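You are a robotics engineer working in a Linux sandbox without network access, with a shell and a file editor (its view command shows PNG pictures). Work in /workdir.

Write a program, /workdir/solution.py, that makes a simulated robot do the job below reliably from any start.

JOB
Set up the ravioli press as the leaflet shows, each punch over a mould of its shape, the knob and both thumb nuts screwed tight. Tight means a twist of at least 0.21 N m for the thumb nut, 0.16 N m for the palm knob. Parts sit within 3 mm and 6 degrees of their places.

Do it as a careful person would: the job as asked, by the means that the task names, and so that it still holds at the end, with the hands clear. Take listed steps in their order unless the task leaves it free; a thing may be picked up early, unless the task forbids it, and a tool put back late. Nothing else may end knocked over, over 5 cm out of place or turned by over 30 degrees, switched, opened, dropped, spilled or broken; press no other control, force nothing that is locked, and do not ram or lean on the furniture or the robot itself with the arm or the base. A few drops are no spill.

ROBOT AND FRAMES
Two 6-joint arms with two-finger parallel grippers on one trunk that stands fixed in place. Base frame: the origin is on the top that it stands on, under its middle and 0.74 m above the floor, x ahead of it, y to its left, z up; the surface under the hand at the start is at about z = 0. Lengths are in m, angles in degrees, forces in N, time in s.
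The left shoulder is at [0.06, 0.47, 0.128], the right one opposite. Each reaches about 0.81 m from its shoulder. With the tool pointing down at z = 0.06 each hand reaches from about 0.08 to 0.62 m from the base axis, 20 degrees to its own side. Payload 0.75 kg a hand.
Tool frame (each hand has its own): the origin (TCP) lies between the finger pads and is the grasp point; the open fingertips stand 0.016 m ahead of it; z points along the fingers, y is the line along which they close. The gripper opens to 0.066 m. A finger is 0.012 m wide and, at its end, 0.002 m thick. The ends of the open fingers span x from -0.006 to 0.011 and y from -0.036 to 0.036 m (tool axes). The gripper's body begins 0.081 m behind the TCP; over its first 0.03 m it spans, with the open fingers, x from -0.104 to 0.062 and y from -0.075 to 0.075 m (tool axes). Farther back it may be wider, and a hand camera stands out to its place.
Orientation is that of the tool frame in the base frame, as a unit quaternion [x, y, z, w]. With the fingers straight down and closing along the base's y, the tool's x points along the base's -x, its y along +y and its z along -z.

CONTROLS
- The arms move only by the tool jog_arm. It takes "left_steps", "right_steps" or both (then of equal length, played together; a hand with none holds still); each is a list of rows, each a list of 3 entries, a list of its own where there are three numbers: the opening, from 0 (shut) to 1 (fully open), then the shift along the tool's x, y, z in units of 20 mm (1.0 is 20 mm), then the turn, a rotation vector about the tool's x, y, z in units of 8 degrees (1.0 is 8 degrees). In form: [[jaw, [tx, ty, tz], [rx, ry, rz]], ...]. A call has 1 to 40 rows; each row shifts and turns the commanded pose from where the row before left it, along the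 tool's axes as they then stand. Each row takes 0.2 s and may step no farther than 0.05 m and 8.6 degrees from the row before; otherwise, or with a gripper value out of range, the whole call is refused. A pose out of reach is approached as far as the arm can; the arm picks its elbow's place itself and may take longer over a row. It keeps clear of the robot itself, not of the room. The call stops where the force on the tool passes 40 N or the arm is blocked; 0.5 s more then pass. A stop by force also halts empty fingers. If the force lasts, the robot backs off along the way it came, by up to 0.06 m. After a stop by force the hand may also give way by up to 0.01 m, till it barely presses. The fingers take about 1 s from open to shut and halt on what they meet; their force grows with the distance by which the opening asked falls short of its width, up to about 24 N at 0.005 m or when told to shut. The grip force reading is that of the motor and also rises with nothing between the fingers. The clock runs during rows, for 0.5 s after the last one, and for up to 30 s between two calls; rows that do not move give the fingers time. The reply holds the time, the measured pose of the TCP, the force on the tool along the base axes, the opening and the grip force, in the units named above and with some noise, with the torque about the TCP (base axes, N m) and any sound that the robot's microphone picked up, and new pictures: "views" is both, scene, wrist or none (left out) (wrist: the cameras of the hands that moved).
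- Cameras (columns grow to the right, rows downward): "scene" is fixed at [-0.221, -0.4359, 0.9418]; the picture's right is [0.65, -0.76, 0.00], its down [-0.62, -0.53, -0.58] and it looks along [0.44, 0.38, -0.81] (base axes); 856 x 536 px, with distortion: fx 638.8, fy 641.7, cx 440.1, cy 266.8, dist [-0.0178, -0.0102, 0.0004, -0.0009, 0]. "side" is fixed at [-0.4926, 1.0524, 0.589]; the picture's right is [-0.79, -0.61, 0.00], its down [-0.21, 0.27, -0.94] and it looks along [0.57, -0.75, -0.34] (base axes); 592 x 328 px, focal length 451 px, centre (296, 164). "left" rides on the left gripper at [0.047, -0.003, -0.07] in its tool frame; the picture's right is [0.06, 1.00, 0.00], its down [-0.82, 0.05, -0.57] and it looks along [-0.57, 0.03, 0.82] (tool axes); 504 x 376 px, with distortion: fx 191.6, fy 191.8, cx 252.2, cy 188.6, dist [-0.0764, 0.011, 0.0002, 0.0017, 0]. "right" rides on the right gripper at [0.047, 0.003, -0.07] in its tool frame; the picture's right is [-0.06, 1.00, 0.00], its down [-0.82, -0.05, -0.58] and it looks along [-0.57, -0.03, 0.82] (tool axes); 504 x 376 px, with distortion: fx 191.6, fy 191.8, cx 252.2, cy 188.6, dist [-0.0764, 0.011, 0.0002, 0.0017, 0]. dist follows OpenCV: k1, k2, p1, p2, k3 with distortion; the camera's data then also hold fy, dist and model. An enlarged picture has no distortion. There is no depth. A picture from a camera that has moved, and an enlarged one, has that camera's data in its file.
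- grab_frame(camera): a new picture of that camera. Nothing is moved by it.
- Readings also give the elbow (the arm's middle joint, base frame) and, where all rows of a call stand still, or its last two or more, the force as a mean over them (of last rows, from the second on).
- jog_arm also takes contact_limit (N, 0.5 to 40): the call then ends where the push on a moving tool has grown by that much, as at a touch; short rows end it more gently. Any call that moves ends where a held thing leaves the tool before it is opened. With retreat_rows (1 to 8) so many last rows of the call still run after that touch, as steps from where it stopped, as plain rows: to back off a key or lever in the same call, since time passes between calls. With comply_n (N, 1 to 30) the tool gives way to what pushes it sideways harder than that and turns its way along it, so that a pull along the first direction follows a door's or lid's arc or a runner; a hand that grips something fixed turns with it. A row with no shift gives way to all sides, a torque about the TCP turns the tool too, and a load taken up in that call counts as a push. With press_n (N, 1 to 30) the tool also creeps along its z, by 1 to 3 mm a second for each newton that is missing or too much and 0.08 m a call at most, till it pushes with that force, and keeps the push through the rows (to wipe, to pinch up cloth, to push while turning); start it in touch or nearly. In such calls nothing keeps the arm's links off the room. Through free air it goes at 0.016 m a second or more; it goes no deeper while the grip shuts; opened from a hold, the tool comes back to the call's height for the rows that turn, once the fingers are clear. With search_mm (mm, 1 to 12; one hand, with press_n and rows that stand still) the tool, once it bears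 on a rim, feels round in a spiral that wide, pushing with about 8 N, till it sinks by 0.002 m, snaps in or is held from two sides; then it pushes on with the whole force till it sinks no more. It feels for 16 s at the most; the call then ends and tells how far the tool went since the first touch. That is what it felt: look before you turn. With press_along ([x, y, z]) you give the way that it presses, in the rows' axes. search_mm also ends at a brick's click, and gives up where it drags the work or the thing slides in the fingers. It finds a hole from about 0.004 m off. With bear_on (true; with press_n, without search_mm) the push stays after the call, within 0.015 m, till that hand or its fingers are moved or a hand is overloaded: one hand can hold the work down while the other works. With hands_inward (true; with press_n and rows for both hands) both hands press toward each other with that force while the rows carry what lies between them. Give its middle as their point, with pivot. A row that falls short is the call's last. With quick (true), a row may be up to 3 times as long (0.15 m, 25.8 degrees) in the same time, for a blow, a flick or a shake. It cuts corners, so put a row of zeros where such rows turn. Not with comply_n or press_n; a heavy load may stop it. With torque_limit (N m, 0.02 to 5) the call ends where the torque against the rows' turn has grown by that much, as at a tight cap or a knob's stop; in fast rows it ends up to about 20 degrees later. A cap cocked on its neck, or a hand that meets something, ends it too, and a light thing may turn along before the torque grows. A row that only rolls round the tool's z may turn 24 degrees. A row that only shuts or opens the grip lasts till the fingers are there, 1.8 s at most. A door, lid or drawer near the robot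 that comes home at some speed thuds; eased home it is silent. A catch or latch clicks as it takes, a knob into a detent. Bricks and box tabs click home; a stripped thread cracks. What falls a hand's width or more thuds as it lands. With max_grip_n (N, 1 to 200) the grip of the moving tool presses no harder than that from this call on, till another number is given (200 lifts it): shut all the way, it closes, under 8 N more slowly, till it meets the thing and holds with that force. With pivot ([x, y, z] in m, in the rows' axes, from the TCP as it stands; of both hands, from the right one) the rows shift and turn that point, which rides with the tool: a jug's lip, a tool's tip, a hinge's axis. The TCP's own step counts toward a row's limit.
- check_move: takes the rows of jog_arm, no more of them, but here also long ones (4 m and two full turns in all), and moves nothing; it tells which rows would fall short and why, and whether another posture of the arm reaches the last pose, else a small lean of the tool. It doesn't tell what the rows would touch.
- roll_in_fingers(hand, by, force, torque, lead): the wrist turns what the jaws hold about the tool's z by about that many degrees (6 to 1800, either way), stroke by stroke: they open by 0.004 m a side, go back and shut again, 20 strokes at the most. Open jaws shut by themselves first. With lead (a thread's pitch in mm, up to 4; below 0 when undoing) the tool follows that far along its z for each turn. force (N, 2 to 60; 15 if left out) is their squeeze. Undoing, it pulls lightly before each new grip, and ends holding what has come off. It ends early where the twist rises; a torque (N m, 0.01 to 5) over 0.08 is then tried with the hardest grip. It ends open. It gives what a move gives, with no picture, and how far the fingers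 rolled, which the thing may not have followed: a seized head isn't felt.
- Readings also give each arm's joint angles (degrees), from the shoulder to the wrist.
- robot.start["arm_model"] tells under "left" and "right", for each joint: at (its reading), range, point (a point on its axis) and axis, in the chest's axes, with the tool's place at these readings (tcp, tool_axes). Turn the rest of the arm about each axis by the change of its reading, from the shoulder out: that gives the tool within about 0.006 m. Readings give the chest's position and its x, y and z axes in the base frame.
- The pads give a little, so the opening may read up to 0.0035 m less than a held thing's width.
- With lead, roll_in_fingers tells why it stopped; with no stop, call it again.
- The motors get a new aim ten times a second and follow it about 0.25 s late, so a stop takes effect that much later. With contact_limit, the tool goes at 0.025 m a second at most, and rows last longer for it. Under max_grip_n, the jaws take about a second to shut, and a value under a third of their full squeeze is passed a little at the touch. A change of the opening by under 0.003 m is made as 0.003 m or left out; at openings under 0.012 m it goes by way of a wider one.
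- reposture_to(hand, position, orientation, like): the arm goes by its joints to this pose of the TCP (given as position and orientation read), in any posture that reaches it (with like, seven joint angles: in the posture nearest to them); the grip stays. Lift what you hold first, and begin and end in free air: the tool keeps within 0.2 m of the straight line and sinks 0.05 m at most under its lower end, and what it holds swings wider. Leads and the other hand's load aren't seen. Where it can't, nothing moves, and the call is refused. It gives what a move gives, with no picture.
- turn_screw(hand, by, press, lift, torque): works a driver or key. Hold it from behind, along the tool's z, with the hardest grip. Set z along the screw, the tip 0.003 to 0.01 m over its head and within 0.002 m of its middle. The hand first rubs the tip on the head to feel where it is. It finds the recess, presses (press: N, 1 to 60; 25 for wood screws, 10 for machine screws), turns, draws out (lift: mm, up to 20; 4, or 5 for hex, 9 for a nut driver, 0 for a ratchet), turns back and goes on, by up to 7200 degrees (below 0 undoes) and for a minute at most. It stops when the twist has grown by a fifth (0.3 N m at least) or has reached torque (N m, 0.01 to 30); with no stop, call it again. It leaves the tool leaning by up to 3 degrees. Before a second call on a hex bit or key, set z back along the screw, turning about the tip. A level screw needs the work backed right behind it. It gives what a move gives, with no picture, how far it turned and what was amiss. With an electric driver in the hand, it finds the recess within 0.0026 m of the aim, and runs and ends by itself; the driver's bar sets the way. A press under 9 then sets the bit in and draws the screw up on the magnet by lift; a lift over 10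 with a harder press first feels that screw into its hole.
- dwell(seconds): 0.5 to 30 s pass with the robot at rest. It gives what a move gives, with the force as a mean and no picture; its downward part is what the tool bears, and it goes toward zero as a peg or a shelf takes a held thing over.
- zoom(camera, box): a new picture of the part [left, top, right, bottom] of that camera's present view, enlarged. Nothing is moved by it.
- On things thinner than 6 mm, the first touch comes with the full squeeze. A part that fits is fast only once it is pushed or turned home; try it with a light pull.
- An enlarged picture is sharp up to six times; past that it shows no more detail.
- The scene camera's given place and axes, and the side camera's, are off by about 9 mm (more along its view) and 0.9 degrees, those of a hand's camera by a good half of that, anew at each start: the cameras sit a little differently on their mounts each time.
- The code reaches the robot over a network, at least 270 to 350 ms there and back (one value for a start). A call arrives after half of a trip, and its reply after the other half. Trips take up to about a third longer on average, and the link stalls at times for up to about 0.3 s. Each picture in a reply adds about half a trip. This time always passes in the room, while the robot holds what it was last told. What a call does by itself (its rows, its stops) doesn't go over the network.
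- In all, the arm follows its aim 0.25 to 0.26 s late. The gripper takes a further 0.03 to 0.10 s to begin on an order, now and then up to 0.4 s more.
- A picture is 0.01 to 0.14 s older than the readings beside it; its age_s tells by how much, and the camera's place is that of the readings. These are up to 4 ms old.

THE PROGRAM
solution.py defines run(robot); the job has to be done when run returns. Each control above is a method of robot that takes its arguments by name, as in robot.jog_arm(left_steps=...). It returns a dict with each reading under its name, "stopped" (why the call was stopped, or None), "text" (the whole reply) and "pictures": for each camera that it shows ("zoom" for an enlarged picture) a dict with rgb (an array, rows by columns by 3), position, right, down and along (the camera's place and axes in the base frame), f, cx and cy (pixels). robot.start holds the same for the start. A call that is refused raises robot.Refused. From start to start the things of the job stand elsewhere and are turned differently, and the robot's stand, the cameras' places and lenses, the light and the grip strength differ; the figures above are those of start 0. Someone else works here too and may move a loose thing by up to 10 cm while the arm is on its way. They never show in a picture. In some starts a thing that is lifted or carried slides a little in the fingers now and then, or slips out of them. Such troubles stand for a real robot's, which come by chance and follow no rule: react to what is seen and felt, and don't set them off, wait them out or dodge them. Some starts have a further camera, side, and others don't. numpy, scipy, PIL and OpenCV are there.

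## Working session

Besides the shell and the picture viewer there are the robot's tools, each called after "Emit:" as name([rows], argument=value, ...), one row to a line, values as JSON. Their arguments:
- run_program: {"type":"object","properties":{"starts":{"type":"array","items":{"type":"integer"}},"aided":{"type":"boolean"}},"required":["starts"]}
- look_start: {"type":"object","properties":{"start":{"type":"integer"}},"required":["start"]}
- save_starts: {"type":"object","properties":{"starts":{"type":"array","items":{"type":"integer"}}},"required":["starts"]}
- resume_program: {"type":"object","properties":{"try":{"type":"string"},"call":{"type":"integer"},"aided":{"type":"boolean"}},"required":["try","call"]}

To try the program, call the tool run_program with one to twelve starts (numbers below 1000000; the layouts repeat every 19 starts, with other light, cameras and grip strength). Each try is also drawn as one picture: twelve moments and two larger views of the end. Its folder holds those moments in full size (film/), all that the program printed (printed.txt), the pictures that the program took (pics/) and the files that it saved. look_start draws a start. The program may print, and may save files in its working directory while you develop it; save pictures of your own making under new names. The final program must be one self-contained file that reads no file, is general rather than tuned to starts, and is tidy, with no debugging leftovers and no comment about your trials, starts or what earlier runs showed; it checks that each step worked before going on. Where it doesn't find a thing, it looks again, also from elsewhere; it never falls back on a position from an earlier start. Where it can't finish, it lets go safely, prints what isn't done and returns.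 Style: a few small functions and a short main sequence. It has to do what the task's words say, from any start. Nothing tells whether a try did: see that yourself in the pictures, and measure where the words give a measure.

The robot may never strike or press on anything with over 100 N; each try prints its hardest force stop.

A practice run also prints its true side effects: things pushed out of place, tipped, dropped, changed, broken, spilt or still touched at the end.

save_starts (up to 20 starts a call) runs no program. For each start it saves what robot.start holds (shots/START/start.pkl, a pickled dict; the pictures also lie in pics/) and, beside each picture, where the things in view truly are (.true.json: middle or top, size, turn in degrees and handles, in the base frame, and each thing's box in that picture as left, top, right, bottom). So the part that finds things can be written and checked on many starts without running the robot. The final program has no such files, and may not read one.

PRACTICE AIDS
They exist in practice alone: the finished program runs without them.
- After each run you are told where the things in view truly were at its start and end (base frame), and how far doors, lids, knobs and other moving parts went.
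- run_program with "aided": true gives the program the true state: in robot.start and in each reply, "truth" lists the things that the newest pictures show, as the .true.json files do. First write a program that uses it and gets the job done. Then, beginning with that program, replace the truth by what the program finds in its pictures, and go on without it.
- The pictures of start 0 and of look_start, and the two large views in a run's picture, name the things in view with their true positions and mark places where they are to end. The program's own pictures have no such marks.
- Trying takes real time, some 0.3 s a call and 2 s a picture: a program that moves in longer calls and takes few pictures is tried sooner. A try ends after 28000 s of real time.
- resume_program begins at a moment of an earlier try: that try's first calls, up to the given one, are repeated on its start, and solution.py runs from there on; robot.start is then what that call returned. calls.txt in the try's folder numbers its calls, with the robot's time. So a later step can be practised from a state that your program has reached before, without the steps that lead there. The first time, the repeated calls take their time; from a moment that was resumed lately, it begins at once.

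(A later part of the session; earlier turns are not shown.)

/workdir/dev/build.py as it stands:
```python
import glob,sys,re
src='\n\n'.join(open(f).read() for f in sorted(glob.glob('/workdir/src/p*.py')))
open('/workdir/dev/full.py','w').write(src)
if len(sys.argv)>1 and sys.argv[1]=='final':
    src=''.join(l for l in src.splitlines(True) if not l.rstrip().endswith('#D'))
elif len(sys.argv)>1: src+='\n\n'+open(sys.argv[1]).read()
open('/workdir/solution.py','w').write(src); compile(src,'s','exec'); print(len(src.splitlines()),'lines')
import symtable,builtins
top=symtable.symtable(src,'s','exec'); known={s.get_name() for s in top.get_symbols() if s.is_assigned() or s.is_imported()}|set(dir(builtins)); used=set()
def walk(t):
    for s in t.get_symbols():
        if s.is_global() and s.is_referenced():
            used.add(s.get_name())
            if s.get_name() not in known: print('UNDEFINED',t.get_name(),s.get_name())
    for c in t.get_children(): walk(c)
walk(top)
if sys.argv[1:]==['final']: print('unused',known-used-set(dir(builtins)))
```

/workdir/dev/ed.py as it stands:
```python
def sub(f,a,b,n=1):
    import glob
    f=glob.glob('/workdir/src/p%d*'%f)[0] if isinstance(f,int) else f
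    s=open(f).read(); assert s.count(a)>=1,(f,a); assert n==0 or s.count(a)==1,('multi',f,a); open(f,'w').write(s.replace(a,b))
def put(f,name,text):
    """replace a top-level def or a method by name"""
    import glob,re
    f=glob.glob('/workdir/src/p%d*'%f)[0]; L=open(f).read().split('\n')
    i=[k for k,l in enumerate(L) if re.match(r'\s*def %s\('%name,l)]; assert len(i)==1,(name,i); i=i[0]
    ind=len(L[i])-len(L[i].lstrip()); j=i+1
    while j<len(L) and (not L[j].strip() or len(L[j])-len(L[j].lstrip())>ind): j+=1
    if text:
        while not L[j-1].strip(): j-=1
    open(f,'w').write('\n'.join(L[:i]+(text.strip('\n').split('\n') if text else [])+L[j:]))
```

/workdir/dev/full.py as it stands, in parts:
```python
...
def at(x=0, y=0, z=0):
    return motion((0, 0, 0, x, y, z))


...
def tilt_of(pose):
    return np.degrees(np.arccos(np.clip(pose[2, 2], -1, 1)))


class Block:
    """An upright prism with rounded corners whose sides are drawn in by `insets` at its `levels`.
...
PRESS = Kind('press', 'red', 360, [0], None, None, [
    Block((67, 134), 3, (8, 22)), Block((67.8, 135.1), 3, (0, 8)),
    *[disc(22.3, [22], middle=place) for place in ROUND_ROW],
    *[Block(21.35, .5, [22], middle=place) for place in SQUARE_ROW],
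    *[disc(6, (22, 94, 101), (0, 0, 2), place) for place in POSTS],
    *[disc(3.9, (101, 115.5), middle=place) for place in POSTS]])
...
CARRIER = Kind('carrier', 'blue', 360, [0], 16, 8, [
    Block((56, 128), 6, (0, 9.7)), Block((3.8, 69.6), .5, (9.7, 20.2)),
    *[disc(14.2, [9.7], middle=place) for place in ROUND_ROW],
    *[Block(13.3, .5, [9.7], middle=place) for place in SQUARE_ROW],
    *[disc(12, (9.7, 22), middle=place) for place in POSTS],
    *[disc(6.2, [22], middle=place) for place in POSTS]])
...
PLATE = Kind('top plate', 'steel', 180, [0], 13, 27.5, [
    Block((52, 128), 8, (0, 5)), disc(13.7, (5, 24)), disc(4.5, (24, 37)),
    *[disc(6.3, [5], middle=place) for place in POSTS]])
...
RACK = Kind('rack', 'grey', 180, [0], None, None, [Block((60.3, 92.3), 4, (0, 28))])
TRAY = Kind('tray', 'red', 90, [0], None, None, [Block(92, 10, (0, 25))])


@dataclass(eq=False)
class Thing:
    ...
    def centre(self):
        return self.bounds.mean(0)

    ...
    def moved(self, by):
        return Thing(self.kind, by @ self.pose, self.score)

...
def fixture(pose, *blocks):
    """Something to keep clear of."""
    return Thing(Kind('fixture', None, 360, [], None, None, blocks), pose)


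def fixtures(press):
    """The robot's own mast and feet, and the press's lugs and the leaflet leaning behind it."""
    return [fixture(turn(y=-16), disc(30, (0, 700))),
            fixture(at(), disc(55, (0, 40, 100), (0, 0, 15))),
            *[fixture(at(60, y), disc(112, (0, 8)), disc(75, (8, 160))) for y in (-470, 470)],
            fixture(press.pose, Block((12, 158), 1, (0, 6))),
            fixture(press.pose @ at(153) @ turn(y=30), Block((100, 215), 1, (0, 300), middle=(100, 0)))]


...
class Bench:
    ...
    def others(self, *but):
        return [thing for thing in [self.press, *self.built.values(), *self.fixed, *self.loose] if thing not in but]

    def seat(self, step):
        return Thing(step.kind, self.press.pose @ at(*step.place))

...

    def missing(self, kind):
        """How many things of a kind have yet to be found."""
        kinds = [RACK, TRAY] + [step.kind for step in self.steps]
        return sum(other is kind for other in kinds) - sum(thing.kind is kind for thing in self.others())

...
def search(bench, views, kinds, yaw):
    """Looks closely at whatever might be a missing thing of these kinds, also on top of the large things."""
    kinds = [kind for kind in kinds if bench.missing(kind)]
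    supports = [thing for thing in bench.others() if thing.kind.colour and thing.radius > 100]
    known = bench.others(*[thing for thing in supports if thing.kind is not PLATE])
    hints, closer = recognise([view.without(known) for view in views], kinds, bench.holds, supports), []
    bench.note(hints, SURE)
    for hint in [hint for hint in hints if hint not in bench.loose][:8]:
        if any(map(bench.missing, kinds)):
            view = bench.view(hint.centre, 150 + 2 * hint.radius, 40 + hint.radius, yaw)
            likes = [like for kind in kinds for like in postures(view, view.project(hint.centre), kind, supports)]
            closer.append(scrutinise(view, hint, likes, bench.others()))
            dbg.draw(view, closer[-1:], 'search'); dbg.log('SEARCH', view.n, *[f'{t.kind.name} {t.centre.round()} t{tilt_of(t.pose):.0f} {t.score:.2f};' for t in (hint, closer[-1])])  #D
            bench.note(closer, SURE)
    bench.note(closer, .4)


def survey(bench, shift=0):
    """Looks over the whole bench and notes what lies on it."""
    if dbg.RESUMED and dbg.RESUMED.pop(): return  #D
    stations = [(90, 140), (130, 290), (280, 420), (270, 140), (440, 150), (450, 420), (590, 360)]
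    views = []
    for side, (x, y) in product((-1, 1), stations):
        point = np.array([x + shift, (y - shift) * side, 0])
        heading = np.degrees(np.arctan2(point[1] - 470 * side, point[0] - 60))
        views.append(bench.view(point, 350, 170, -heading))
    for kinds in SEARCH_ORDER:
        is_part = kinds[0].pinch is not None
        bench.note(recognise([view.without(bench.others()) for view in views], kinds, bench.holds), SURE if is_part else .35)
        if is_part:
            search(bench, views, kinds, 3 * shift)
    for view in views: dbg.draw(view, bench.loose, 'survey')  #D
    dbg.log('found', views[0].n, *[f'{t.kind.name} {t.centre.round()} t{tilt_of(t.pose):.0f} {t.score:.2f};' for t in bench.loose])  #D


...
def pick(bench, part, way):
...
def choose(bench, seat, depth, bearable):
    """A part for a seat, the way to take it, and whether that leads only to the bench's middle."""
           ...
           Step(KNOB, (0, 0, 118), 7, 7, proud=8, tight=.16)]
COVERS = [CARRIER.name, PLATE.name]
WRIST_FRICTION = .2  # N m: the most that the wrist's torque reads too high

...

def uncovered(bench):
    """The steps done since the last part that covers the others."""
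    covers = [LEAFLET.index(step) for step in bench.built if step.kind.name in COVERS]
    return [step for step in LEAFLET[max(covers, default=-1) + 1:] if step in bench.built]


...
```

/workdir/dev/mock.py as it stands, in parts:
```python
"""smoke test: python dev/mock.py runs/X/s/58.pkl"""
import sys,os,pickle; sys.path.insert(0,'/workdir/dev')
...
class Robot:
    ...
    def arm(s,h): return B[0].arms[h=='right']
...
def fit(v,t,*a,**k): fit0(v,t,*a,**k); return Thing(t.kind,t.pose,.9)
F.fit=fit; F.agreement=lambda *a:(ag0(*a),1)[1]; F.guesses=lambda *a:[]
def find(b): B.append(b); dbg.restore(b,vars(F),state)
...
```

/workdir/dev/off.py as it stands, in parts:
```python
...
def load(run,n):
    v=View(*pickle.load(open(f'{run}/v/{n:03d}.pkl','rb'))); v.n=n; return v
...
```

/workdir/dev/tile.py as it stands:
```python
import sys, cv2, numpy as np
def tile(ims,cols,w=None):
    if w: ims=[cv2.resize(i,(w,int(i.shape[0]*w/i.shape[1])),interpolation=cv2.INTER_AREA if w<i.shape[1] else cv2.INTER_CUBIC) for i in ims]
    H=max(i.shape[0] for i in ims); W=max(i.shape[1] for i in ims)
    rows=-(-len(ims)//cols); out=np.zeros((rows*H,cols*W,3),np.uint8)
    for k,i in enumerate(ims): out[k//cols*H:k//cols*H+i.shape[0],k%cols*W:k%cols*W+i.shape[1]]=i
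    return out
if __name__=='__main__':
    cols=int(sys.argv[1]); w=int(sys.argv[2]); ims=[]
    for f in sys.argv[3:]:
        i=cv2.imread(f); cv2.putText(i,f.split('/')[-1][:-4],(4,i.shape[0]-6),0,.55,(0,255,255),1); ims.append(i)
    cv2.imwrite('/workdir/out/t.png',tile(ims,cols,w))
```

View /workdir/out/t.png

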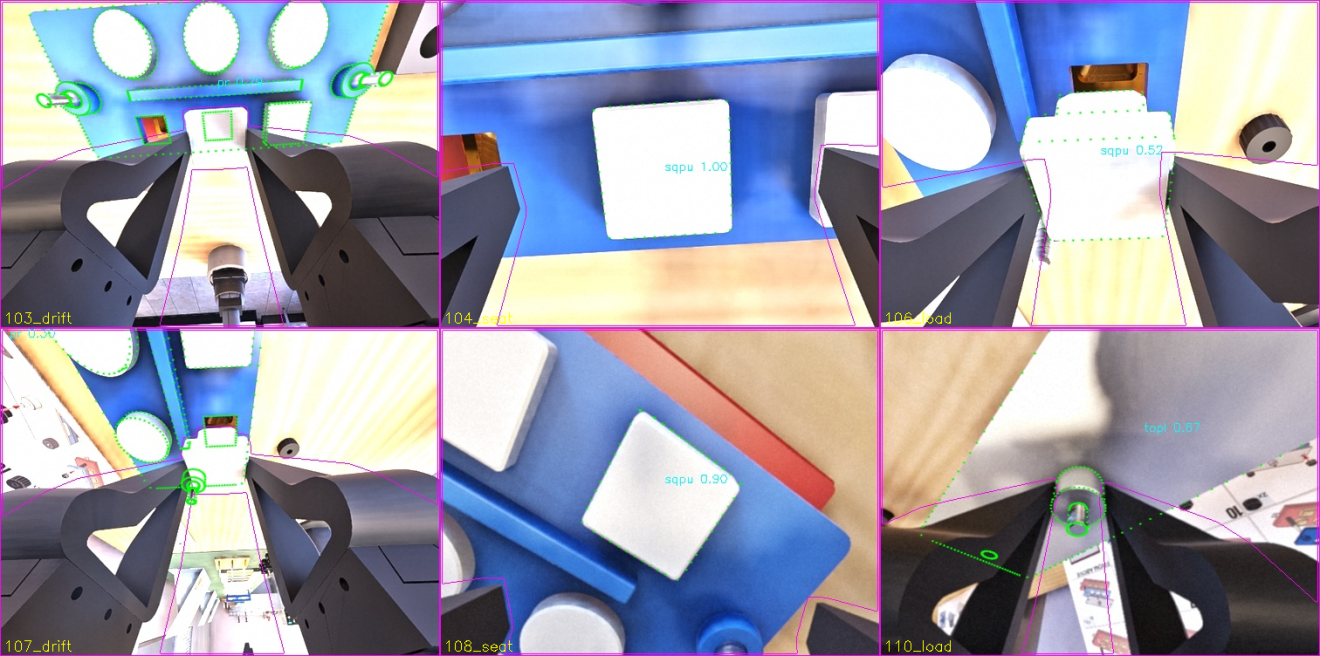

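```bash
cd /workdir; python dev/tile.py 2 760 runs/021_start102/d/107_*.jpg runs/021_start102/film/08_1204s.png; grep -h drift runs/021_start{102,104}/log.txt | awk '{printf "%s:%s ", $4,$5}'
```

```text
33:0.90 57:0.57 61:0.44 65:0.85 69:0.61 73:0.59 76:0.22 79:0.82 83:0.00 87:0.88 91:0.89 95:0.75 99:0.56 103:0.79 107:0.30 111:0.00 113:0.00 115:0.00 134:0.00 136:0.05 138:0.00 140:0.00 142:0.00 161:0.00 163:0.03 165:0.00 184:0.00 186:0.04 188:0.00 190:0.00 192:0.00 31:0.83 35:0.76 39:0.87 43:0.78 47:0.77 51:0.90 54:0.88 57:0.86 61:0.00 63:0.00 67:0.85 71:0.77 75:0.77 79:0.79 83:0.74 139:0.74 143:0.09 147:0.73 162:0.81 175:0.63 
```

View /workdir/out/t.png

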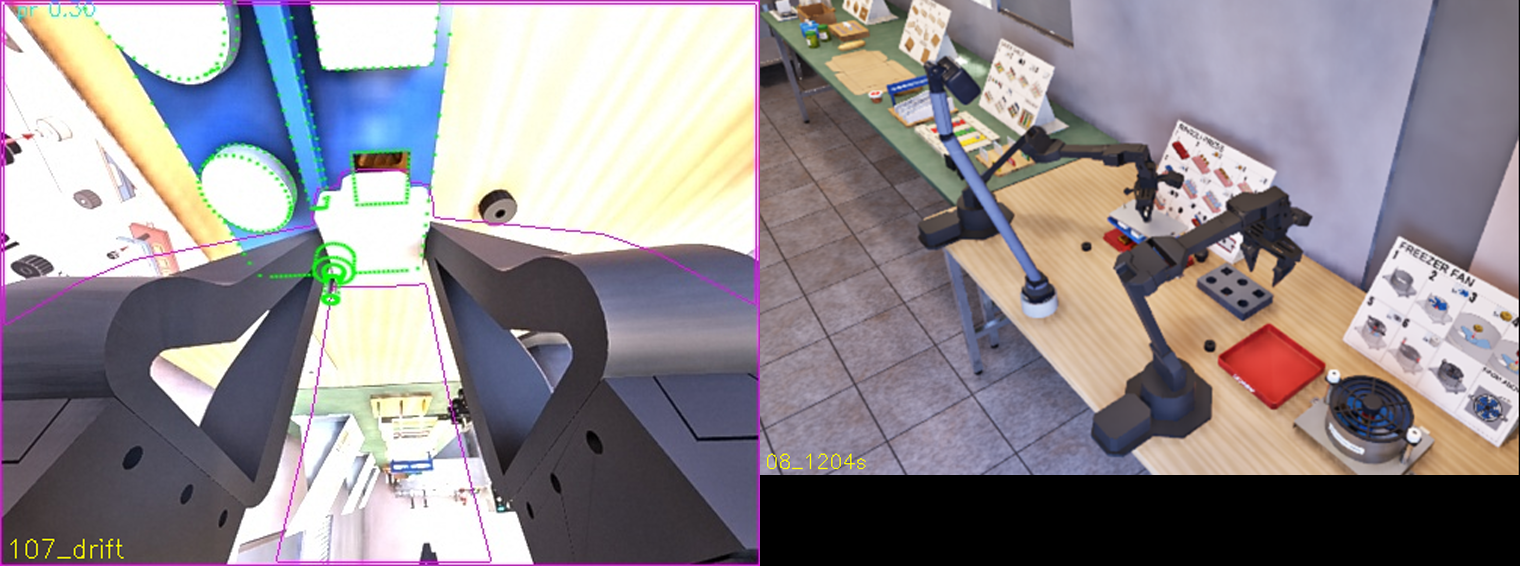

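```bash
cd /workdir && python - <<'E'
import sys; sys.path.insert(0,'dev')
from ed import *
sub(2,"fixture(press.pose, Block((12, 158), 1, (0, 6))),","*[fixture(press.pose @ at(y=y), Block(12, 1, (0, 6))) for y in (-146, 146)],")
put(7,'uncovered','')
sub(7,"uncovered(bench)","bench.uncovered()",0)
sub(7,"COVERS = [CARRIER.name, PLATE.name]\n","")
sub(7,"step.kind.name in COVERS","step.kind in COVERS")
sub(2,'''Block(92, 10, (0, 25))])
''','''Block(92, 10, (0, 25))])
COVERS = CARRIER, PLATE
''')
sub(5,'''    def missing(''','''    def uncovered(self):
        """The steps done since the last part that covers the others."""
        covers = [self.steps.index(step) for step in self.built if step.kind in COVERS]
        return [step for step in self.steps[max(covers, default=-1) + 1:] if step in self.built]

    def missing(''')
sub(5,'''        return sum(other is kind for other in kinds) - sum(thing.kind is kind for thing in self.others())''',
'''        return kinds.count(kind) - [thing.kind for thing in self.others()].count(kind)''')
sub(5,'''    supports = [thing for thing in bench.others() if thing.kind.colour and thing.radius > 100]
    known = bench.others(*[thing for thing in supports if thing.kind is not PLATE])
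''','''    supports = [thing for thing in bench.others() if thing.kind in (PRESS, RACK, *COVERS)]
    known = bench.others(*supports, *[bench.built[step] for step in bench.built if step not in bench.uncovered()])
''')
sub(5,"(270, 140), (440, 150),","(270, 140), (360, 30), (440, 170),")
sub(5,"350, 170, -heading))","350, 170, shift - heading))")
sub('dev/mock.py',"F.guesses=lambda *a:[]","F.guesses=lambda *a:[]; F.rated=lambda v,vo,t,o=():t")
E
python dev/build.py final; python dev/build.py; time python dev/mock.py runs/015_start85/s/59.pkl; time python dev/mock.py runs/021_start95/s/58.pkl; sed -n '/^def choose/,$p' src/p6*
```

```text
1188 lines
unused {'run'}
1217 lines
[338 11s] relay [230.   0.  19.] 0.00 23.69 right 50.00
The press is set up.
calls 590 clock 1076.0999999999956
def choose(bench, seat, depth, bearable):
    """A part for a seat, the way to take it, and whether that leads only to the bench's middle."""
    parts = [thing for thing in bench.loose if thing.kind is seat.kind]
    for part in sorted(parts, key=lambda thing: tilt_of(thing.pose) / 90 - thing.score - thing.centre[2] / 10):
        way = tilt_of(part.pose) < 30 and plan(bench, part, twins(seat), depth + 28, LEANS)
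        dbg.log('plan', part.kind.name, part.centre, tilt_of(part.pose), way and (way.cost, way.arm.hand, round(180 - tilt_of(way.grip))))  #D
        relay = None if way and way.cost < bearable else put_aside(bench, part)
        if relay or way:
            return part, relay or way, bool(relay)
    raise Setback('no hand can get at it' if parts else 'it was not found')


def fetch(bench, seat, depth):
    """Picks up a part for a seat, by way of the bench's middle if it must be gripped anew."""
    for bearable in (16, np.inf, np.inf, np.inf):
        part, way, aside = choose(bench, seat, depth, bearable)
        pick(bench, part, way)
        if not aside:
            return way
        dbg.log('relay', way.goal.centre, tilt_of(way.goal.pose), way.cost, way.arm.hand, 180 - tilt_of(way.grip))  #D
        lower(bench, way.arm, way.goal, 0)
        bench.loose.append(way.arm.load.moved(way.arm.pose))
        let_go(way.arm)
    raise Setback('it could not be set upright')Traceback (most recent call last):
  File "/workdir/dev/mock.py", line 31, in <module>
    F.run(Robot()); print('calls',dbg.CALLS[0],'clock',dbg.LAST['clock']); os.system('grep -E "SETBACK|relay" log.txt | cut -c1-100| head')
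    ~~~~~^^^^^^^^^
  File "/workdir/dev/full.py", line 1208, in run
    assemble(bench)
    ~~~~~~~~^^^^^^^
  File "/workdir/dev/full.py", line 1191, in assemble
    do_step(bench, step)
    ~~~~~~~^^^^^^^^^^^^^
  File "/workdir/dev/full.py", line 1175, in do_step
    put_in(bench, step)
    ~~~~~~^^^^^^^^^^^^^
  File "/workdir/dev/full.py", line 1126, in put_in
    way = fetch(bench, seat.moved(at(z=step.drop)), step.depth)
  File "/workdir/dev/full.py", line 1023, in fetch
    pick(bench, part, way)
    ~~~~^^^^^^^^^^^^^^^^^^
  File "/workdir/dev/full.py", line 928, in pick
    seen = nearest_twin(measure(bench, arm, part), way.part.pose)
                        ~~~~~~~^^^^^^^^^^^^^^^^^^
  File "/workdir/dev/full.py", line 908, in measure
    view = arm.look(part.points, 30)
  File "/workdir/dev/full.py", line 645, in look
    local = apply(inv(self.camera(self.joints)), points)
                      ~~~~~~~~~~~^^^^^^^^^^^^^
  File "/workdir/dev/full.py", line 539, in camera
    return self.pose_at(joints) @ self.mount @ motion(self.errors[6:])
                                               ~~~~~~^^^^^^^^^^^^^^^^^
  File "/workdir/dev/full.py", line 30, in motion
    pose[:3, 3] = twist[3:]
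    ~~~~^^^^^^^
ValueError: could not broadcast input array from shape (6,) into shape (3,)

real	0m1.241s
user	0m1.363s
sys	0m0.047s

real	0m23.285s
user	0m23.157s
sys	0m0.288s
```

```bash
cd /workdir && python - <<'E'
import sys; sys.path.insert(0,'dev')
from ed import *
sub(6,'''def choose(bench, seat, depth, bearable):
    """A part for a seat, the way to take it, and whether that leads only to the bench's middle."""
    parts = [thing for thing in bench.loose if thing.kind is seat.kind]
    for part in sorted(parts, key=lambda thing: tilt_of(thing.pose) / 90 - thing.score - thing.centre[2] / 10):
''','''def choose(bench, parts, seat, depth, bearable):
    """One of the parts, the way to take it, and whether that leads only to the bench's middle."""
    for part in sorted(parts, key=lambda thing: tilt_of(thing.pose) / 90 - thing.score - thing.centre[2] / 10):
''')
sub(6,'''    for bearable in (16, np.inf, np.inf, np.inf):
        part, way, aside = choose(bench, seat, depth, bearable)
''','''    parts = [thing for thing in bench.loose if thing.kind is seat.kind]
    for bearable in (16, np.inf, np.inf, np.inf):
        part, way, aside = choose(bench, parts, seat, depth, bearable)
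''')
sub(6,'''        bench.loose.append(way.arm.load.moved(way.arm.pose))
''','''        parts = [way.arm.load.moved(way.arm.pose)]
        bench.loose += parts
''')
sub(6,'''        pick(bench, part, way)
        if not aside:
            return way
        dbg.log('relay', way.goal.centre, tilt_of(way.goal.pose), way.cost, way.arm.hand, 180 - tilt_of(way.grip))  #D
''','''        if aside: dbg.log('relay', way.goal.centre, tilt_of(way.goal.pose), way.cost, way.arm.hand, 180 - tilt_of(way.grip))  #D
        pick(bench, part, way)
        if not aside:
            return way
''')
E
python dev/build.py; python dev/mock.py runs/021_start112/s/59.pkl
```

```text
1218 lines
[487 19s] relay [230.   0.   8.] 0.00 9.77 right 4.00
The press is set up.
calls 584 clock 1080.499999999996
```

Emit:
run_program(starts=[114,115,118,130,131,122,117,125])

```text
start 114: the program ran to its end; ended at 2393 s after 995 calls; force stops 0; side effects: none; picture: runs/023_start114/film.png
truly, at the start (base frame, m): round mould middle [0.262, -0.076, 0.01], turned -132.0 degrees; round punch middle [0.477, -0.188, 0.019], turned -117.0 degrees; round mould middle [0.076, -0.264, 0.01], turned -51.0 degrees; round punch middle [0.424, -0.185, 0.016], turned -11.0 degrees; round mould middle [0.16, -0.27, 0.01], turned 100.0 degrees; round punch middle [0.152, -0.368, 0.019], turned -117.0 degrees; square mould middle [0.145, -0.184, 0.01], turned 97.0 degrees; square punch middle [0.495, -0.08, 0.019], turned -165.0 degrees; square mould middle [0.585, -0.318, 0.01], turned -22.0 degrees; square punch middle [0.528, -0.255, 0.019], turned 3.0 degrees; square mould middle [0.287, -0.392, 0.01], turned 119.0 degrees; square punch middle [0.352, -0.264, 0.019], turned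 42.0 degrees; punch carrier middle [0.194, 0.277, 0.011], turned -168.0 degrees; top plate middle [0.514, 0.37, 0.019], turned 88.0 degrees; coil spring middle [0.48, 0.166, 0.025], turned 175.0 degrees; coil spring middle [0.187, -0.031, 0.025], turned 147.0 degrees
truly, at the end (base frame, m): round mould middle [0.411, -0.062, 0.022], turned -175.0 degrees; round punch middle [0.411, -0.062, 0.075], turned 139.0 degrees; round mould middle [0.411, 0.062, 0.022], turned -64.0 degrees; round punch middle [0.411, 0.062, 0.075], turned 76.0 degrees; round mould middle [0.411, 0.0, 0.022], turned 101.0 degrees; round punch middle [0.412, 0.0, 0.075], turned 20.0 degrees; square mould middle [0.349, 0.061, 0.022], turned 90.0 degrees; square punch middle [0.35, 0.062, 0.075], turned -179.0 degrees; square mould middle [0.349, 0.0, 0.022], turned 91.0 degrees; square punch middle [0.349, 0.0, 0.075], turned 0.0 degrees; square mould middle [0.349, -0.062, 0.022], turned 179.0 degrees; square punch middle [0.35, -0.061, 0.075], turned 0.0 degrees; punch carrier middle [0.381, 0.0, 0.083], turned -90.0 degrees; top plate middle [0.38, -0.001, 0.113], turned 90.0 degrees; coil spring middle [0.38, 0.113, 0.047], turned 166.0 degrees; coil spring middle [0.38, -0.113, 0.047], turned 119.0 degrees
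square mould: it was not where it had been
spring: it did not lie as it had seemed to
The press is set up.

start 115: the program ran to its end; ended at 3220 s after 1471 calls; force stops 1, the hardest at 45 N; side effects: none; picture: runs/023_start115/film.png
truly, at the start (base frame, m): round mould middle [0.426, -0.066, 0.01], turned -18.0 degrees; round punch middle [0.516, -0.32, 0.019], turned 166.0 degrees; round mould middle [0.357, -0.162, 0.01], turned -72.0 degrees; round punch middle [0.404, -0.333, 0.016], turned -63.0 degrees; round mould middle [0.188, 0.004, 0.01], turned -148.0 degrees; round punch middle [0.276, -0.028, 0.019], turned 101.0 degrees; square mould middle [0.274, -0.129, 0.01], turned -104.0 degrees; square punch middle [0.289, 0.053, 0.019], turned -151.0 degrees; square mould middle [0.567, -0.17, 0.01], turned 27.0 degrees; square punch middle [0.131, -0.079, 0.019], turned 18.0 degrees; square mould middle [0.124, -0.216, 0.01], turned -168.0 degrees; square punch middle [0.304, -0.242, 0.019], turned 162.0 degrees; punch carrier middle [0.308, 0.425, 0.011], turned 95.0 degrees; top plate middle [0.554, 0.499, 0.019], turned -38.0 degrees; coil spring middle [0.143, 0.24, 0.025], turned -32.0 degrees; coil spring middle [0.485, 0.143, 0.025], turned 134.0 degrees
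truly, at the end (base frame, m): round mould middle [0.411, 0.038, 0.022], turned 133.0 degrees; round punch middle [0.41, 0.1, 0.075], turned 96.0 degrees; round mould middle [0.411, 0.1, 0.022], turned 63.0 degrees; round punch middle [0.408, 0.165, 0.091], turned 71.0 degrees; round mould middle [0.411, 0.163, 0.022], turned -87.0 degrees; round punch middle [0.411, 0.038, 0.075], turned 34.0 degrees; square mould middle [0.349, 0.101, 0.022], turned -90.0 degrees; square punch middle [0.349, 0.038, 0.075], turned 0.0 degrees; square mould middle [0.348, 0.039, 0.022], turned 0.0 degrees; square punch middle [0.349, 0.162, 0.075], turned 90.0 degrees; square mould middle [0.349, 0.163, 0.022], turned -180.0 degrees; square punch middle [0.349, 0.1, 0.075], turned 0.0 degrees; punch carrier middle [0.38, 0.1, 0.083], turned -90.0 degrees; top plate middle [0.554, 0.499, 0.019], turned -38.0 degrees; coil spring middle [0.379, 0.213, 0.047], turned -29.0 degrees; coil spring middle [0.381, -0.013, 0.047], turned 121.0 degrees
top plate: a part under it is out of its seat
round punch: it was not found
round punch: it was not found
round punch: it was not found
round punch: it was not found
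round punch: it was not found
round punch: it was not found
round punch: stopped in row 28 (left hand): the force on the tool passed its limit at 45 N (the readings are from after the stop); the commanded pose is now the measured one
round punch: it was not found
round punch: it was not where it had been
round punch: it was not where it had been
round punch: it was not found
round punch: it was not found
round punch: it was not found
Stopped, as it was not found. Not done: round punch, square punch, square punch, square punch, top plate, thumb nut, thumb nut, knob

start 118: the program ran to its end; ended at 4080 s after 1615 calls; force stops 1, the hardest at 40 N; side effects: none; picture: runs/023_start118/film.png
truly, at the start (base frame, m): round mould middle [0.489, -0.054, 0.01], turned -50.0 degrees; round punch middle [0.358, -0.208, 0.019], turned 109.0 degrees; round mould middle [0.245, -0.262, 0.01], turned 16.0 degrees; round punch middle [0.293, -0.184, 0.019], turned -85.0 degrees; round mould middle [0.191, -0.126, 0.01], turned 179.0 degrees; round punch middle [0.435, -0.054, 0.016], turned 84.0 degrees; square mould middle [0.247, 0.036, 0.01], turned 8.0 degrees; square punch middle [0.495, 0.051, 0.019], turned -5.0 degrees; square mould middle [0.169, -0.024, 0.01], turned 99.0 degrees; square punch middle [0.414, -0.205, 0.021], turned -90.0 degrees; square mould middle [0.163, -0.359, 0.01], turned 143.0 degrees; square punch middle [0.601, -0.299, 0.019], turned 107.0 degrees; punch carrier middle [0.232, 0.343, 0.011], turned 62.0 degrees; top plate middle [0.574, 0.423, 0.019], turned 167.0 degrees; coil spring middle [0.227, -0.057, 0.025], turned 26.0 degrees; coil spring middle [0.434, 0.303, 0.025], turned 81.0 degrees
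truly, at the end (base frame, m): round mould middle [0.411, 0.162, 0.022], turned 69.0 degrees; round punch middle [0.411, 0.038, 0.075], turned -11.0 degrees; round mould middle [0.411, 0.038, 0.022], turned 1.0 degrees; round punch middle [0.411, 0.099, 0.075], turned -62.0 degrees; round mould middle [0.411, 0.1, 0.022], turned -151.0 degrees; round punch middle [0.522, 0.156, 0.016], turned 14.0 degrees; square mould middle [0.349, 0.1, 0.022], turned 0.0 degrees; square punch middle [0.495, 0.051, 0.019], turned -5.0 degrees; square mould middle [0.348, 0.163, 0.022], turned 90.0 degrees; square punch middle [0.348, 0.038, 0.075], turned 0.0 degrees; square mould middle [0.349, 0.038, 0.022], turned -90.0 degrees; square punch middle [0.586, -0.261, 0.015], turned 127.0 degrees; punch carrier middle [0.38, 0.1, 0.083], turned -90.0 degrees; top plate middle [0.574, 0.423, 0.019], turned 167.0 degrees; coil spring middle [0.379, 0.213, 0.047], turned -68.0 degrees; coil spring middle [0.38, -0.012, 0.047], turned 25.0 degrees
square mould: it was not where it had been
round punch: it was not where it had been
square punch: it was not where it had been
square punch: stopped in row 6 (right hand): the held thing left the tool; the commanded pose is now the measured one
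square punch: it does not sit in its place
round punch: it was not where it had been
round punch: stopped in row 17 (left hand): the held thing left the tool; the commanded pose is now the measured one
round punch: no hand can get at it
round punch: no hand can get at it
round punch: stopped in row 3 (left hand): the force on the tool passed its limit at 40 N (the readings are from after the stop); the commanded pose is now the measured one
round punch: no hand can get at it
round punch: it was not found
round punch: no hand can get at it
round punch: no hand can get at it
round punch: no hand can get at it
round punch: no hand can get at it
round punch: no hand can get at it
round punch: no hand can get at it
Stopped, as no hand can get at it. Not done: round punch, square punch, square punch, square punch, top plate, thumb nut, thumb nut, knob

start 130: the program ran to its end; ended at 2734 s after 1144 calls; force stops 0; side effects: none; picture: runs/023_start130/film.png
truly, at the start (base frame, m): round mould middle [0.503, -0.475, 0.01], turned 111.0 degrees; round punch middle [0.576, -0.29, 0.019], turned -73.0 degrees; round mould middle [0.155, -0.268, 0.01], turned -14.0 degrees; round punch middle [0.465, -0.09, 0.019], turned 3.0 degrees; round mould middle [0.595, -0.372, 0.01], turned -103.0 degrees; round punch middle [0.081, -0.344, 0.019], turned -31.0 degrees; square mould middle [0.276, -0.251, 0.01], turned -164.0 degrees; square punch middle [0.466, -0.034, 0.019], turned -84.0 degrees; square mould middle [0.168, -0.126, 0.01], turned -93.0 degrees; square punch middle [0.414, -0.305, 0.021], turned -90.0 degrees; square mould middle [0.275, -0.333, 0.01], turned -7.0 degrees; square punch middle [0.442, -0.168, 0.019], turned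 -37.0 degrees; punch carrier middle [0.148, 0.293, 0.011], turned -174.0 degrees; top plate middle [0.451, 0.3, 0.019], turned -94.0 degrees; coil spring middle [0.271, 0.133, 0.025], turned 16.0 degrees; coil spring middle [0.207, -0.015, 0.025], turned 113.0 degrees
truly, at the end (base frame, m): round mould middle [0.411, 0.0, 0.022], turned 157.0 degrees; round punch middle [0.411, 0.001, 0.075], turned -102.0 degrees; round mould middle [0.411, 0.062, 0.022], turned -11.0 degrees; round punch middle [0.411, -0.061, 0.075], turned 124.0 degrees; round mould middle [0.411, -0.062, 0.022], turned -102.0 degrees; round punch middle [0.41, 0.063, 0.075], turned -56.0 degrees; square mould middle [0.349, 0.0, 0.022], turned -90.0 degrees; square punch middle [0.466, -0.034, 0.019], turned -84.0 degrees; square mould middle [0.349, 0.062, 0.022], turned -90.0 degrees; square punch middle [0.349, 0.001, 0.075], turned 0.0 degrees; square mould middle [0.349, -0.062, 0.022], turned 91.0 degrees; square punch middle [0.349, -0.062, 0.075], turned 0.0 degrees; punch carrier middle [0.38, 0.001, 0.083], turned -90.0 degrees; top plate middle [0.451, 0.3, 0.019], turned -94.0 degrees; coil spring middle [0.38, -0.113, 0.047], turned 52.0 degrees; coil spring middle [0.38, 0.114, 0.047], turned -155.0 degrees
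carrier: stopped in row 6 (left hand): the held thing left the tool; the commanded pose is now the measured one
round punch: the hand did not get to its place
square punch: no hand can get at it
square punch: no hand can get at it
square punch: no hand can get at it
square punch: no hand can get at it
square punch: no hand can get at it
square punch: no hand can get at it
square punch: no hand can get at it
square punch: no hand can get at it
Stopped, as no hand can get at it. Not done: square punch, top plate, thumb nut, thumb nut, knob

start 131: the program ran to its end; ended at 2558 s after 1157 calls; force stops 0; side effects: none; picture: runs/023_start131/film.png
truly, at the start (base frame, m): round mould middle [0.479, -0.077, 0.01], turned -48.0 degrees; round punch middle [0.194, -0.299, 0.019], turned -177.0 degrees; round mould middle [0.132, -0.235, 0.01], turned -75.0 degrees; round punch middle [0.278, -0.297, 0.019], turned 57.0 degrees; round mould middle [0.246, -0.213, 0.01], turned -2.0 degrees; round punch middle [0.571, -0.316, 0.019], turned 71.0 degrees; square mould middle [0.106, 0.026, 0.01], turned -82.0 degrees; square punch middle [0.419, -0.165, 0.019], turned -78.0 degrees; square mould middle [0.179, -0.398, 0.01], turned 168.0 degrees; square punch middle [0.371, -0.361, 0.02], turned 1.0 degrees; square mould middle [0.245, -0.056, 0.01], turned 114.0 degrees; square punch middle [0.651, -0.298, 0.019], turned 62.0 degrees; punch carrier middle [0.167, 0.324, 0.011], turned -166.0 degrees; top plate middle [0.45, 0.291, 0.019], turned -87.0 degrees; coil spring middle [0.5, 0.013, 0.025], turned -178.0 degrees; coil spring middle [0.236, 0.146, 0.025], turned -48.0 degrees
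truly, at the end (base frame, m): round mould middle [0.411, 0.0, 0.022], turned -4.0 degrees; round punch middle [0.411, 0.001, 0.075], turned 151.0 degrees; round mould middle [0.41, 0.062, 0.022], turned -89.0 degrees; round punch middle [0.411, 0.063, 0.075], turned 34.0 degrees; round mould middle [0.411, -0.062, 0.022], turned -47.0 degrees; round punch middle [0.411, -0.062, 0.075], turned 67.0 degrees; square mould middle [0.348, 0.063, 0.022], turned 0.0 degrees; square punch middle [0.35, 0.001, 0.075], turned -180.0 degrees; square mould middle [0.349, 0.0, 0.022], turned -180.0 degrees; square punch middle [0.349, 0.062, 0.075], turned -90.0 degrees; square mould middle [0.349, -0.062, 0.022], turned 180.0 degrees; square punch middle [0.35, -0.062, 0.075], turned 180.0 degrees; punch carrier middle [0.38, 0.0, 0.083], turned -90.0 degrees; top plate middle [0.38, 0.0, 0.113], turned -90.0 degrees; coil spring middle [0.381, -0.113, 0.047], turned 170.0 degrees; coil spring middle [0.38, 0.113, 0.047], turned 8.0 degrees
square mould: it no longer sits in the fingers as it did
top plate: a part under it is out of its seat
square punch: it was not where it had been
The press is set up.

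start 122: the program ran to its end; ended at 3506 s after 1532 calls; force stops 3, the hardest at 58 N; side effects: none; picture: runs/023_start122/film.png
truly, at the start (base frame, m): round mould middle [0.478, -0.133, 0.01], turned 122.0 degrees; round punch middle [0.336, -0.291, 0.019], turned 109.0 degrees; round mould middle [0.134, -0.348, 0.01], turned 72.0 degrees; round punch middle [0.097, -0.242, 0.019], turned 113.0 degrees; round mould middle [0.325, -0.399, 0.01], turned 54.0 degrees; round punch middle [0.544, -0.294, 0.019], turned 110.0 degrees; square mould middle [0.34, -0.206, 0.01], turned 30.0 degrees; square punch middle [0.548, -0.363, 0.019], turned -150.0 degrees; square mould middle [0.254, -0.201, 0.01], turned -38.0 degrees; square punch middle [0.48, -0.059, 0.019], turned -44.0 degrees; square mould middle [0.247, -0.315, 0.01], turned -73.0 degrees; square punch middle [0.517, -0.463, 0.019], turned -96.0 degrees; punch carrier middle [0.149, 0.234, 0.011], turned 133.0 degrees; top plate middle [0.53, 0.326, 0.019], turned -157.0 degrees; coil spring middle [0.157, -0.132, 0.025], turned 95.0 degrees; coil spring middle [0.495, 0.097, 0.025], turned -130.0 degrees
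truly, at the end (base frame, m): round mould middle [0.411, -0.062, 0.022], turned 142.0 degrees; round punch middle [0.411, 0.0, 0.075], turned 54.0 degrees; round mould middle [0.411, 0.063, 0.022], turned -93.0 degrees; round punch middle [0.414, 0.064, 0.091], turned 141.0 degrees; round mould middle [0.411, -0.001, 0.022], turned 87.0 degrees; round punch middle [0.411, -0.062, 0.075], turned 106.0 degrees; square mould middle [0.349, 0.061, 0.022], turned 90.0 degrees; square punch middle [0.349, -0.063, 0.075], turned -180.0 degrees; square mould middle [0.349, -0.063, 0.022], turned 0.0 degrees; square punch middle [0.349, -0.001, 0.075], turned -90.0 degrees; square mould middle [0.349, 0.0, 0.022], turned 1.0 degrees; square punch middle [0.349, 0.061, 0.075], turned 1.0 degrees; punch carrier middle [0.38, -0.001, 0.083], turned -90.0 degrees; top plate middle [0.53, 0.326, 0.019], turned -157.0 degrees; coil spring middle [0.38, 0.113, 0.047], turned 115.0 degrees; coil spring middle [0.38, -0.113, 0.047], turned -122.0 degrees
top plate: a part under it is out of its seat
round punch: it was not found
round punch: it was not found
round punch: it was not found
round punch: stopped in row 23 (right hand): the force on the tool passed its limit at 40 N (the readings are from after the stop) (hand on the other arm); the commanded pose is now the measured one
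round punch: stopped in row 8 (left hand): the force on the tool passed its limit at 40 N (the readings are from after the stop); the commanded pose is now the measured one
round punch: it was not found
round punch: it was not found
round punch: it was not found
round punch: it was not found
round punch: it was not found
round punch: it was not found
round punch: it was not found
round punch: stopped in row 20 (left hand): the force on the tool passed its limit at 58 N (the readings are from after the stop); the commanded pose is now the measured one
round punch: it was not found
Stopped, as it was not found. Not done: round punch, square punch, square punch, square punch, top plate, thumb nut, thumb nut, knob

start 117: the program ran to its end; ended at 2031 s after 887 calls; force stops 0; side effects: none; picture: runs/023_start117/film.png
truly, at the start (base frame, m): round mould middle [0.281, -0.175, 0.01], turned 157.0 degrees; round punch middle [0.365, -0.366, 0.021], turned 113.0 degrees; round mould middle [0.182, -0.089, 0.01], turned 119.0 degrees; round punch middle [0.523, -0.269, 0.019], turned 53.0 degrees; round mould middle [0.279, -0.28, 0.01], turned 52.0 degrees; round punch middle [0.53, -0.37, 0.019], turned -120.0 degrees; square mould middle [0.06, -0.09, 0.01], turned 98.0 degrees; square punch middle [0.217, -0.206, 0.019], turned 83.0 degrees; square mould middle [0.19, -0.325, 0.01], turned 123.0 degrees; square punch middle [0.443, -0.473, 0.019], turned 59.0 degrees; square mould middle [0.098, -0.307, 0.01], turned 175.0 degrees; square punch middle [0.403, -0.153, 0.019], turned 118.0 degrees; punch carrier middle [0.145, 0.297, 0.011], turned 13.0 degrees; top plate middle [0.449, 0.411, 0.019], turned 91.0 degrees; coil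 spring middle [0.386, 0.175, 0.025], turned 136.0 degrees; coil spring middle [0.374, 0.234, 0.025], turned -151.0 degrees
truly, at the end (base frame, m): round mould middle [0.362, 0.062, 0.022], turned 159.0 degrees; round punch middle [0.36, -0.062, 0.075], turned 55.0 degrees; round mould middle [0.361, 0.0, 0.022], turned 105.0 degrees; round punch middle [0.361, 0.0, 0.075], turned 69.0 degrees; round mould middle [0.361, -0.063, 0.022], turned 113.0 degrees; round punch middle [0.361, 0.061, 0.075], turned -90.0 degrees; square mould middle [0.299, 0.063, 0.022], turned 90.0 degrees; square punch middle [0.299, 0.062, 0.075], turned 90.0 degrees; square mould middle [0.299, -0.062, 0.022], turned 180.0 degrees; square punch middle [0.299, -0.063, 0.075], turned 90.0 degrees; square mould middle [0.299, 0.0, 0.022], turned 180.0 degrees; square punch middle [0.299, 0.0, 0.075], turned 0.0 degrees; punch carrier middle [0.33, 0.0, 0.083], turned -90.0 degrees; top plate middle [0.33, 0.0, 0.113], turned 90.0 degrees; coil spring middle [0.33, 0.113, 0.047], turned 121.0 degrees; coil spring middle [0.33, -0.113, 0.047], turned 165.0 degrees
round mould: it was not where it had been
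The press is set up.

start 125: the program ran to its end; ended at 1633 s after 718 calls; force stops 8, the hardest at 70 N; side effects: none; picture: runs/023_start125/film.png
truly, at the start (base frame, m): round mould middle [0.256, -0.093, 0.01], turned -78.0 degrees; round punch middle [0.437, -0.084, 0.019], turned 72.0 degrees; round mould middle [0.173, 0.081, 0.01], turned 152.0 degrees; round punch middle [0.602, -0.268, 0.019], turned 38.0 degrees; round mould middle [0.284, -0.186, 0.01], turned -7.0 degrees; round punch middle [0.485, -0.163, 0.019], turned -52.0 degrees; square mould middle [0.435, 0.036, 0.01], turned 30.0 degrees; square punch middle [0.124, -0.005, 0.019], turned -39.0 degrees; square mould middle [0.101, -0.294, 0.01], turned 8.0 degrees; square punch middle [0.371, -0.08, 0.019], turned 134.0 degrees; square mould middle [0.171, -0.142, 0.01], turned -128.0 degrees; square punch middle [0.42, -0.401, 0.019], turned 126.0 degrees; punch carrier middle [0.258, 0.453, 0.011], turned -96.0 degrees; top plate middle [0.479, 0.503, 0.019], turned -171.0 degrees; coil spring middle [0.23, 0.099, 0.025], turned 4.0 degrees; coil spring middle [0.302, 0.279, 0.025], turned -75.0 degrees
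truly, at the end (base frame, m): round mould middle [0.361, 0.039, 0.022], turned -95.0 degrees; round punch middle [0.361, 0.038, 0.075], turned 27.0 degrees; round mould middle [0.361, 0.162, 0.022], turned 164.0 degrees; round punch middle [0.602, -0.268, 0.019], turned 38.0 degrees; round mould middle [0.361, 0.1, 0.022], turned -7.0 degrees; round punch middle [0.361, 0.099, 0.075], turned -37.0 degrees; square mould middle [0.299, 0.101, 0.022], turned -90.0 degrees; square punch middle [0.124, -0.005, 0.019], turned -39.0 degrees; square mould middle [0.299, 0.162, 0.022], turned -89.0 degrees; square punch middle [0.371, -0.08, 0.019], turned 134.0 degrees; square mould middle [0.299, 0.038, 0.022], turned -90.0 degrees; square punch middle [0.42, -0.401, 0.019], turned 126.0 degrees; punch carrier middle [0.329, 0.1, 0.083], turned -90.0 degrees; top plate middle [0.479, 0.503, 0.019], turned -171.0 degrees; coil spring middle [0.331, 0.213, 0.047], turned 16.0 degrees; coil spring middle [0.33, -0.012, 0.047], turned -104.0 degrees
round punch: stopped in row 4 (right hand): the force on the tool passed its limit at 55 N (the readings are from after the stop); the commanded pose is now the measured one
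round punch: stopped in row 16 (right hand): the force on the tool passed its limit at 61 N (the readings are from after the stop); the commanded pose is now the measured one
round punch: stopped in row 16 (right hand): the force on the tool passed its limit at 59 N (the readings are from after the stop); the commanded pose is now the measured one
round punch: stopped in row 16 (right hand): the force on the tool passed its limit at 69 N (the readings are from after the stop); the commanded pose is now the measured one
round punch: stopped in row 16 (right hand): the force on the tool passed its limit at 65 N (the readings are from after the stop); the commanded pose is now the measured one
round punch: stopped in row 5 (right hand): the force on the tool passed its limit at 59 N (the readings are from after the stop); the commanded pose is now the measured one
round punch: stopped in row 16 (right hand): the force on the tool passed its limit at 60 N (the readings are from after the stop); the commanded pose is now the measured one
round punch: stopped in row 16 (right hand): the force on the tool passed its limit at 70 N (the readings are from after the stop); the commanded pose is now the measured one
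Stopped, as stopped in row 16 (right hand): the force on the tool passed its limit at 70 N (the readings are from after the stop); the commanded pose is now the measured one. Not done: round punch, square punch, square punch, square punch, top plate, thumb nut, thumb nut, knob
```

```bash
cd /workdir; for s in 122 115 131; do python dev/sm.py runs/023_start$s | sed -n '11,18p' | cut -c1-330; done; ls runs/023_start122/d | grep -v "survey\|cal" | sed -n '34,75p' | sed 's/.jpg//' | tr '\n' ' '
```

```text
#9@339 plan(2.84 r 4) m.93 l.77 S1.00/.80 t0 xy.7 z-1.0
#10@361 plan(5.72 r 16) m.80 l.62 S1.00/.80 t0 xy.5 z-1.1
#11@389 plan(11.60 r 24) m.76 l.72 S.98/.75 t0 xy.2 z-.8
#12@432 plan(2.78 r 0) m.98 l.80 S1.00/.98 t1 xy.6 z-.6
#13@462 plan(-) RELAY m.99 l.80 plan(3.00 l 4) m.81 l.60 S.88/.98 t1 xy.9 z-.3
#14@514 plan(10.51 r 20) m.71 l.76 S.91/.86 t0 xy.5 z-.6
#15@541 S.98/.97 t0 xy1.1 z-.6 S.94/.95 t1 xy1.2 z-.6 S.10/.65 t2 xy.6 z6.9 S.14/.61 t2 xy.7 z.8 S.02/.54 t0 xy.7 z-.1 S.81/.97 t5 xy2.8 z1.1 S.81/.97 t7 xy3.7 z2.3 S1.00/.94 t1 xy.6 z.7 S.84/.97 t1 xy1.2 z.1 **562:top plate a part under it is out of its seat** S.54/.28 t3 xy3.5 z-13.3 S.52/.23 t2 xy2.2 z3.9 S.39/.23 t2 xy2.8 z-
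#11@642 **642:round punch it was not found** S.10/.63 t3 xy1.0 z.2 S.11/.56 t0 xy.3 z-3.8 S.02/.53 t1 xy.8 z-1.3 S.97/.97 t0 xy1.0 z-.4 S.98/.96 t1 xy.7 z-.1 S1.00/.98 t2 xy1.1 z-.4 S.91/.96 t4 xy2.2 z1.3 S.97/.96 t3 xy2.0 z.6
#9@364 plan(3.47 l 8) m.80 l.64 S.98/.92 t0 xy.9 z-1.1
#10@390 plan(20.00 r 36) RELAY m.91 l.76 plan(2.64 l 0) m.87 l.78 S.98/.94 t0 xy.6 z-.7
#11@435 plan(-) RELAY m.47 l.00 plan(2.62 l 0) m.85 l.78 S.97/.94 t0 xy1.0 z-.5
#12@479 plan(5.22 l 8) m.97 l.85 S1.00/.92 t1 xy.5 z-.5
#13@507 plan(15.60 r 28) m.99 l.00 S1.00/.89 t1 xy.4 z-.6
#14@531 plan(2.75 l 0) m.86 l.87 S.98/.94 t0 xy.2 z-.4
#15@554 S.93/.94 t0 xy.3 z-.9 S.97/.92 t0 xy.9 z-.8 S.08/.51 t2 xy.9 z-1.3 S.03/.56 t1 xy.6 z1.5 S.14/.69 t2 xy2.1 z-7.7 S1.00/.98 t0 xy.4 z-.5 S.86/.97 t5 xy2.2 z.8 S.97/.97 t2 xy1.7 z-.3 S.82/.97 t5 xy2.2 z1.2 S.99/.96 t2 xy1.2 z.3 **574:top plate a part under it is out of its seat** S.55/.34 t1 xy3.2 z-16.0 S.46/.36 t1 xy1.9 
#11@636 **636:round punch it was not found** S.07/.49 t1 xy.3 z4.7 S.03/.57 t1 xy.5 z1.6 S.08/.52 t0 xy.5 z4.0 S.98/.94 t1 xy.2 z-.7 S.97/.92 t1 xy1.2 z-.8 S.83/.96 t4 xy1.5 z.7 S.88/.96 t3 xy1.4 z.7 S.92/.96 t3 xy1.8 z.8
#8@397 S1.00/.97 t1 xy.3 z-.7 S.91/.95 t1 xy.9 z-.9 S.81/.98 t1 xy.3 z-.9 S.87/.97 t1 xy.6 z-.4 S.84/.97 t1 xy.3 z-.2 S.84/.93 t2 xy1.1 z-.1 S.74/.52 t0 xy1.1 z-3.0 S.74/.55 t0 xy.7 z-3.0 plan(2.90 l 12) m.87 l.95 S.89/.62 t0 xy.1 z.7
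#9@451 plan(2.66 r 0) m.98 l.81 S.95/.95 t0 xy.6 z-.9
#10@477 plan(4.76 r 12) m.82 l.57 S.98/.89 t0 xy.4 z-.8
#11@506 plan(10.16 r 24) m.79 l.65 S1.00/.77 t0 xy.7 z-1.2
#12@531 plan(5.61 r 12) m.95 l.93 S1.00/.85 t0 xy1.3 z-.6
#13@563 plan(3.44 r 4) m.92 l.61 S1.00/.98 t0 xy.2 z-.8
#14@586 plan(9.79 r 16) m.94 l.93 S1.00/.88 t0 xy.2 z-.4
#15@610 S.95/.98 t0 xy.6 z-.5 S.98/.94 t0 xy.8 z-.7 S.91/.97 t1 xy.8 z-.0 S.86/.97 t3 xy1.4 z.6 S.81/.96 t5 xy3.1 z1.1 S.81/.98 t5 xy3.1 z.9 S.92/.96 t6 xy3.4 z.8 S.84/.98 t5 xy2.5 z1.5 S.98/.95 t1 xy.5 z.5 **631:top plate a part under it is out of its seat** S.47/.20 t1 xy1.1 z4.2 S.56/.24 t1 xy3.4 z-15.8 S.45/.30 t2 xy3.7 z4.3
064_seat 065_seat 066_seat 067_seat 068_seat 069_measure 070_load 071_drift 072_seat 073_measure 074_load 075_drift 076_seat 077_measure 078_load 079_drift 080_seat 081_measure 082_load 083_drift 084_seat 085_measure 086_load 087_drift 088_seat 089_measure 090_load 091_measure 092_load 093_drift 094_seat 095_measure 096_load 097_drift 098_seat 099_seat 100_seat 101_seat 102_seat 103_seat 104_seat 105_seat 
```

```bash
cd /workdir; python dev/tile.py 4 380 runs/023_start122/d/{084,087,093,097,098,101,102,103,104,105,106,107}_*.jpg
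```

```text
(no output)
```

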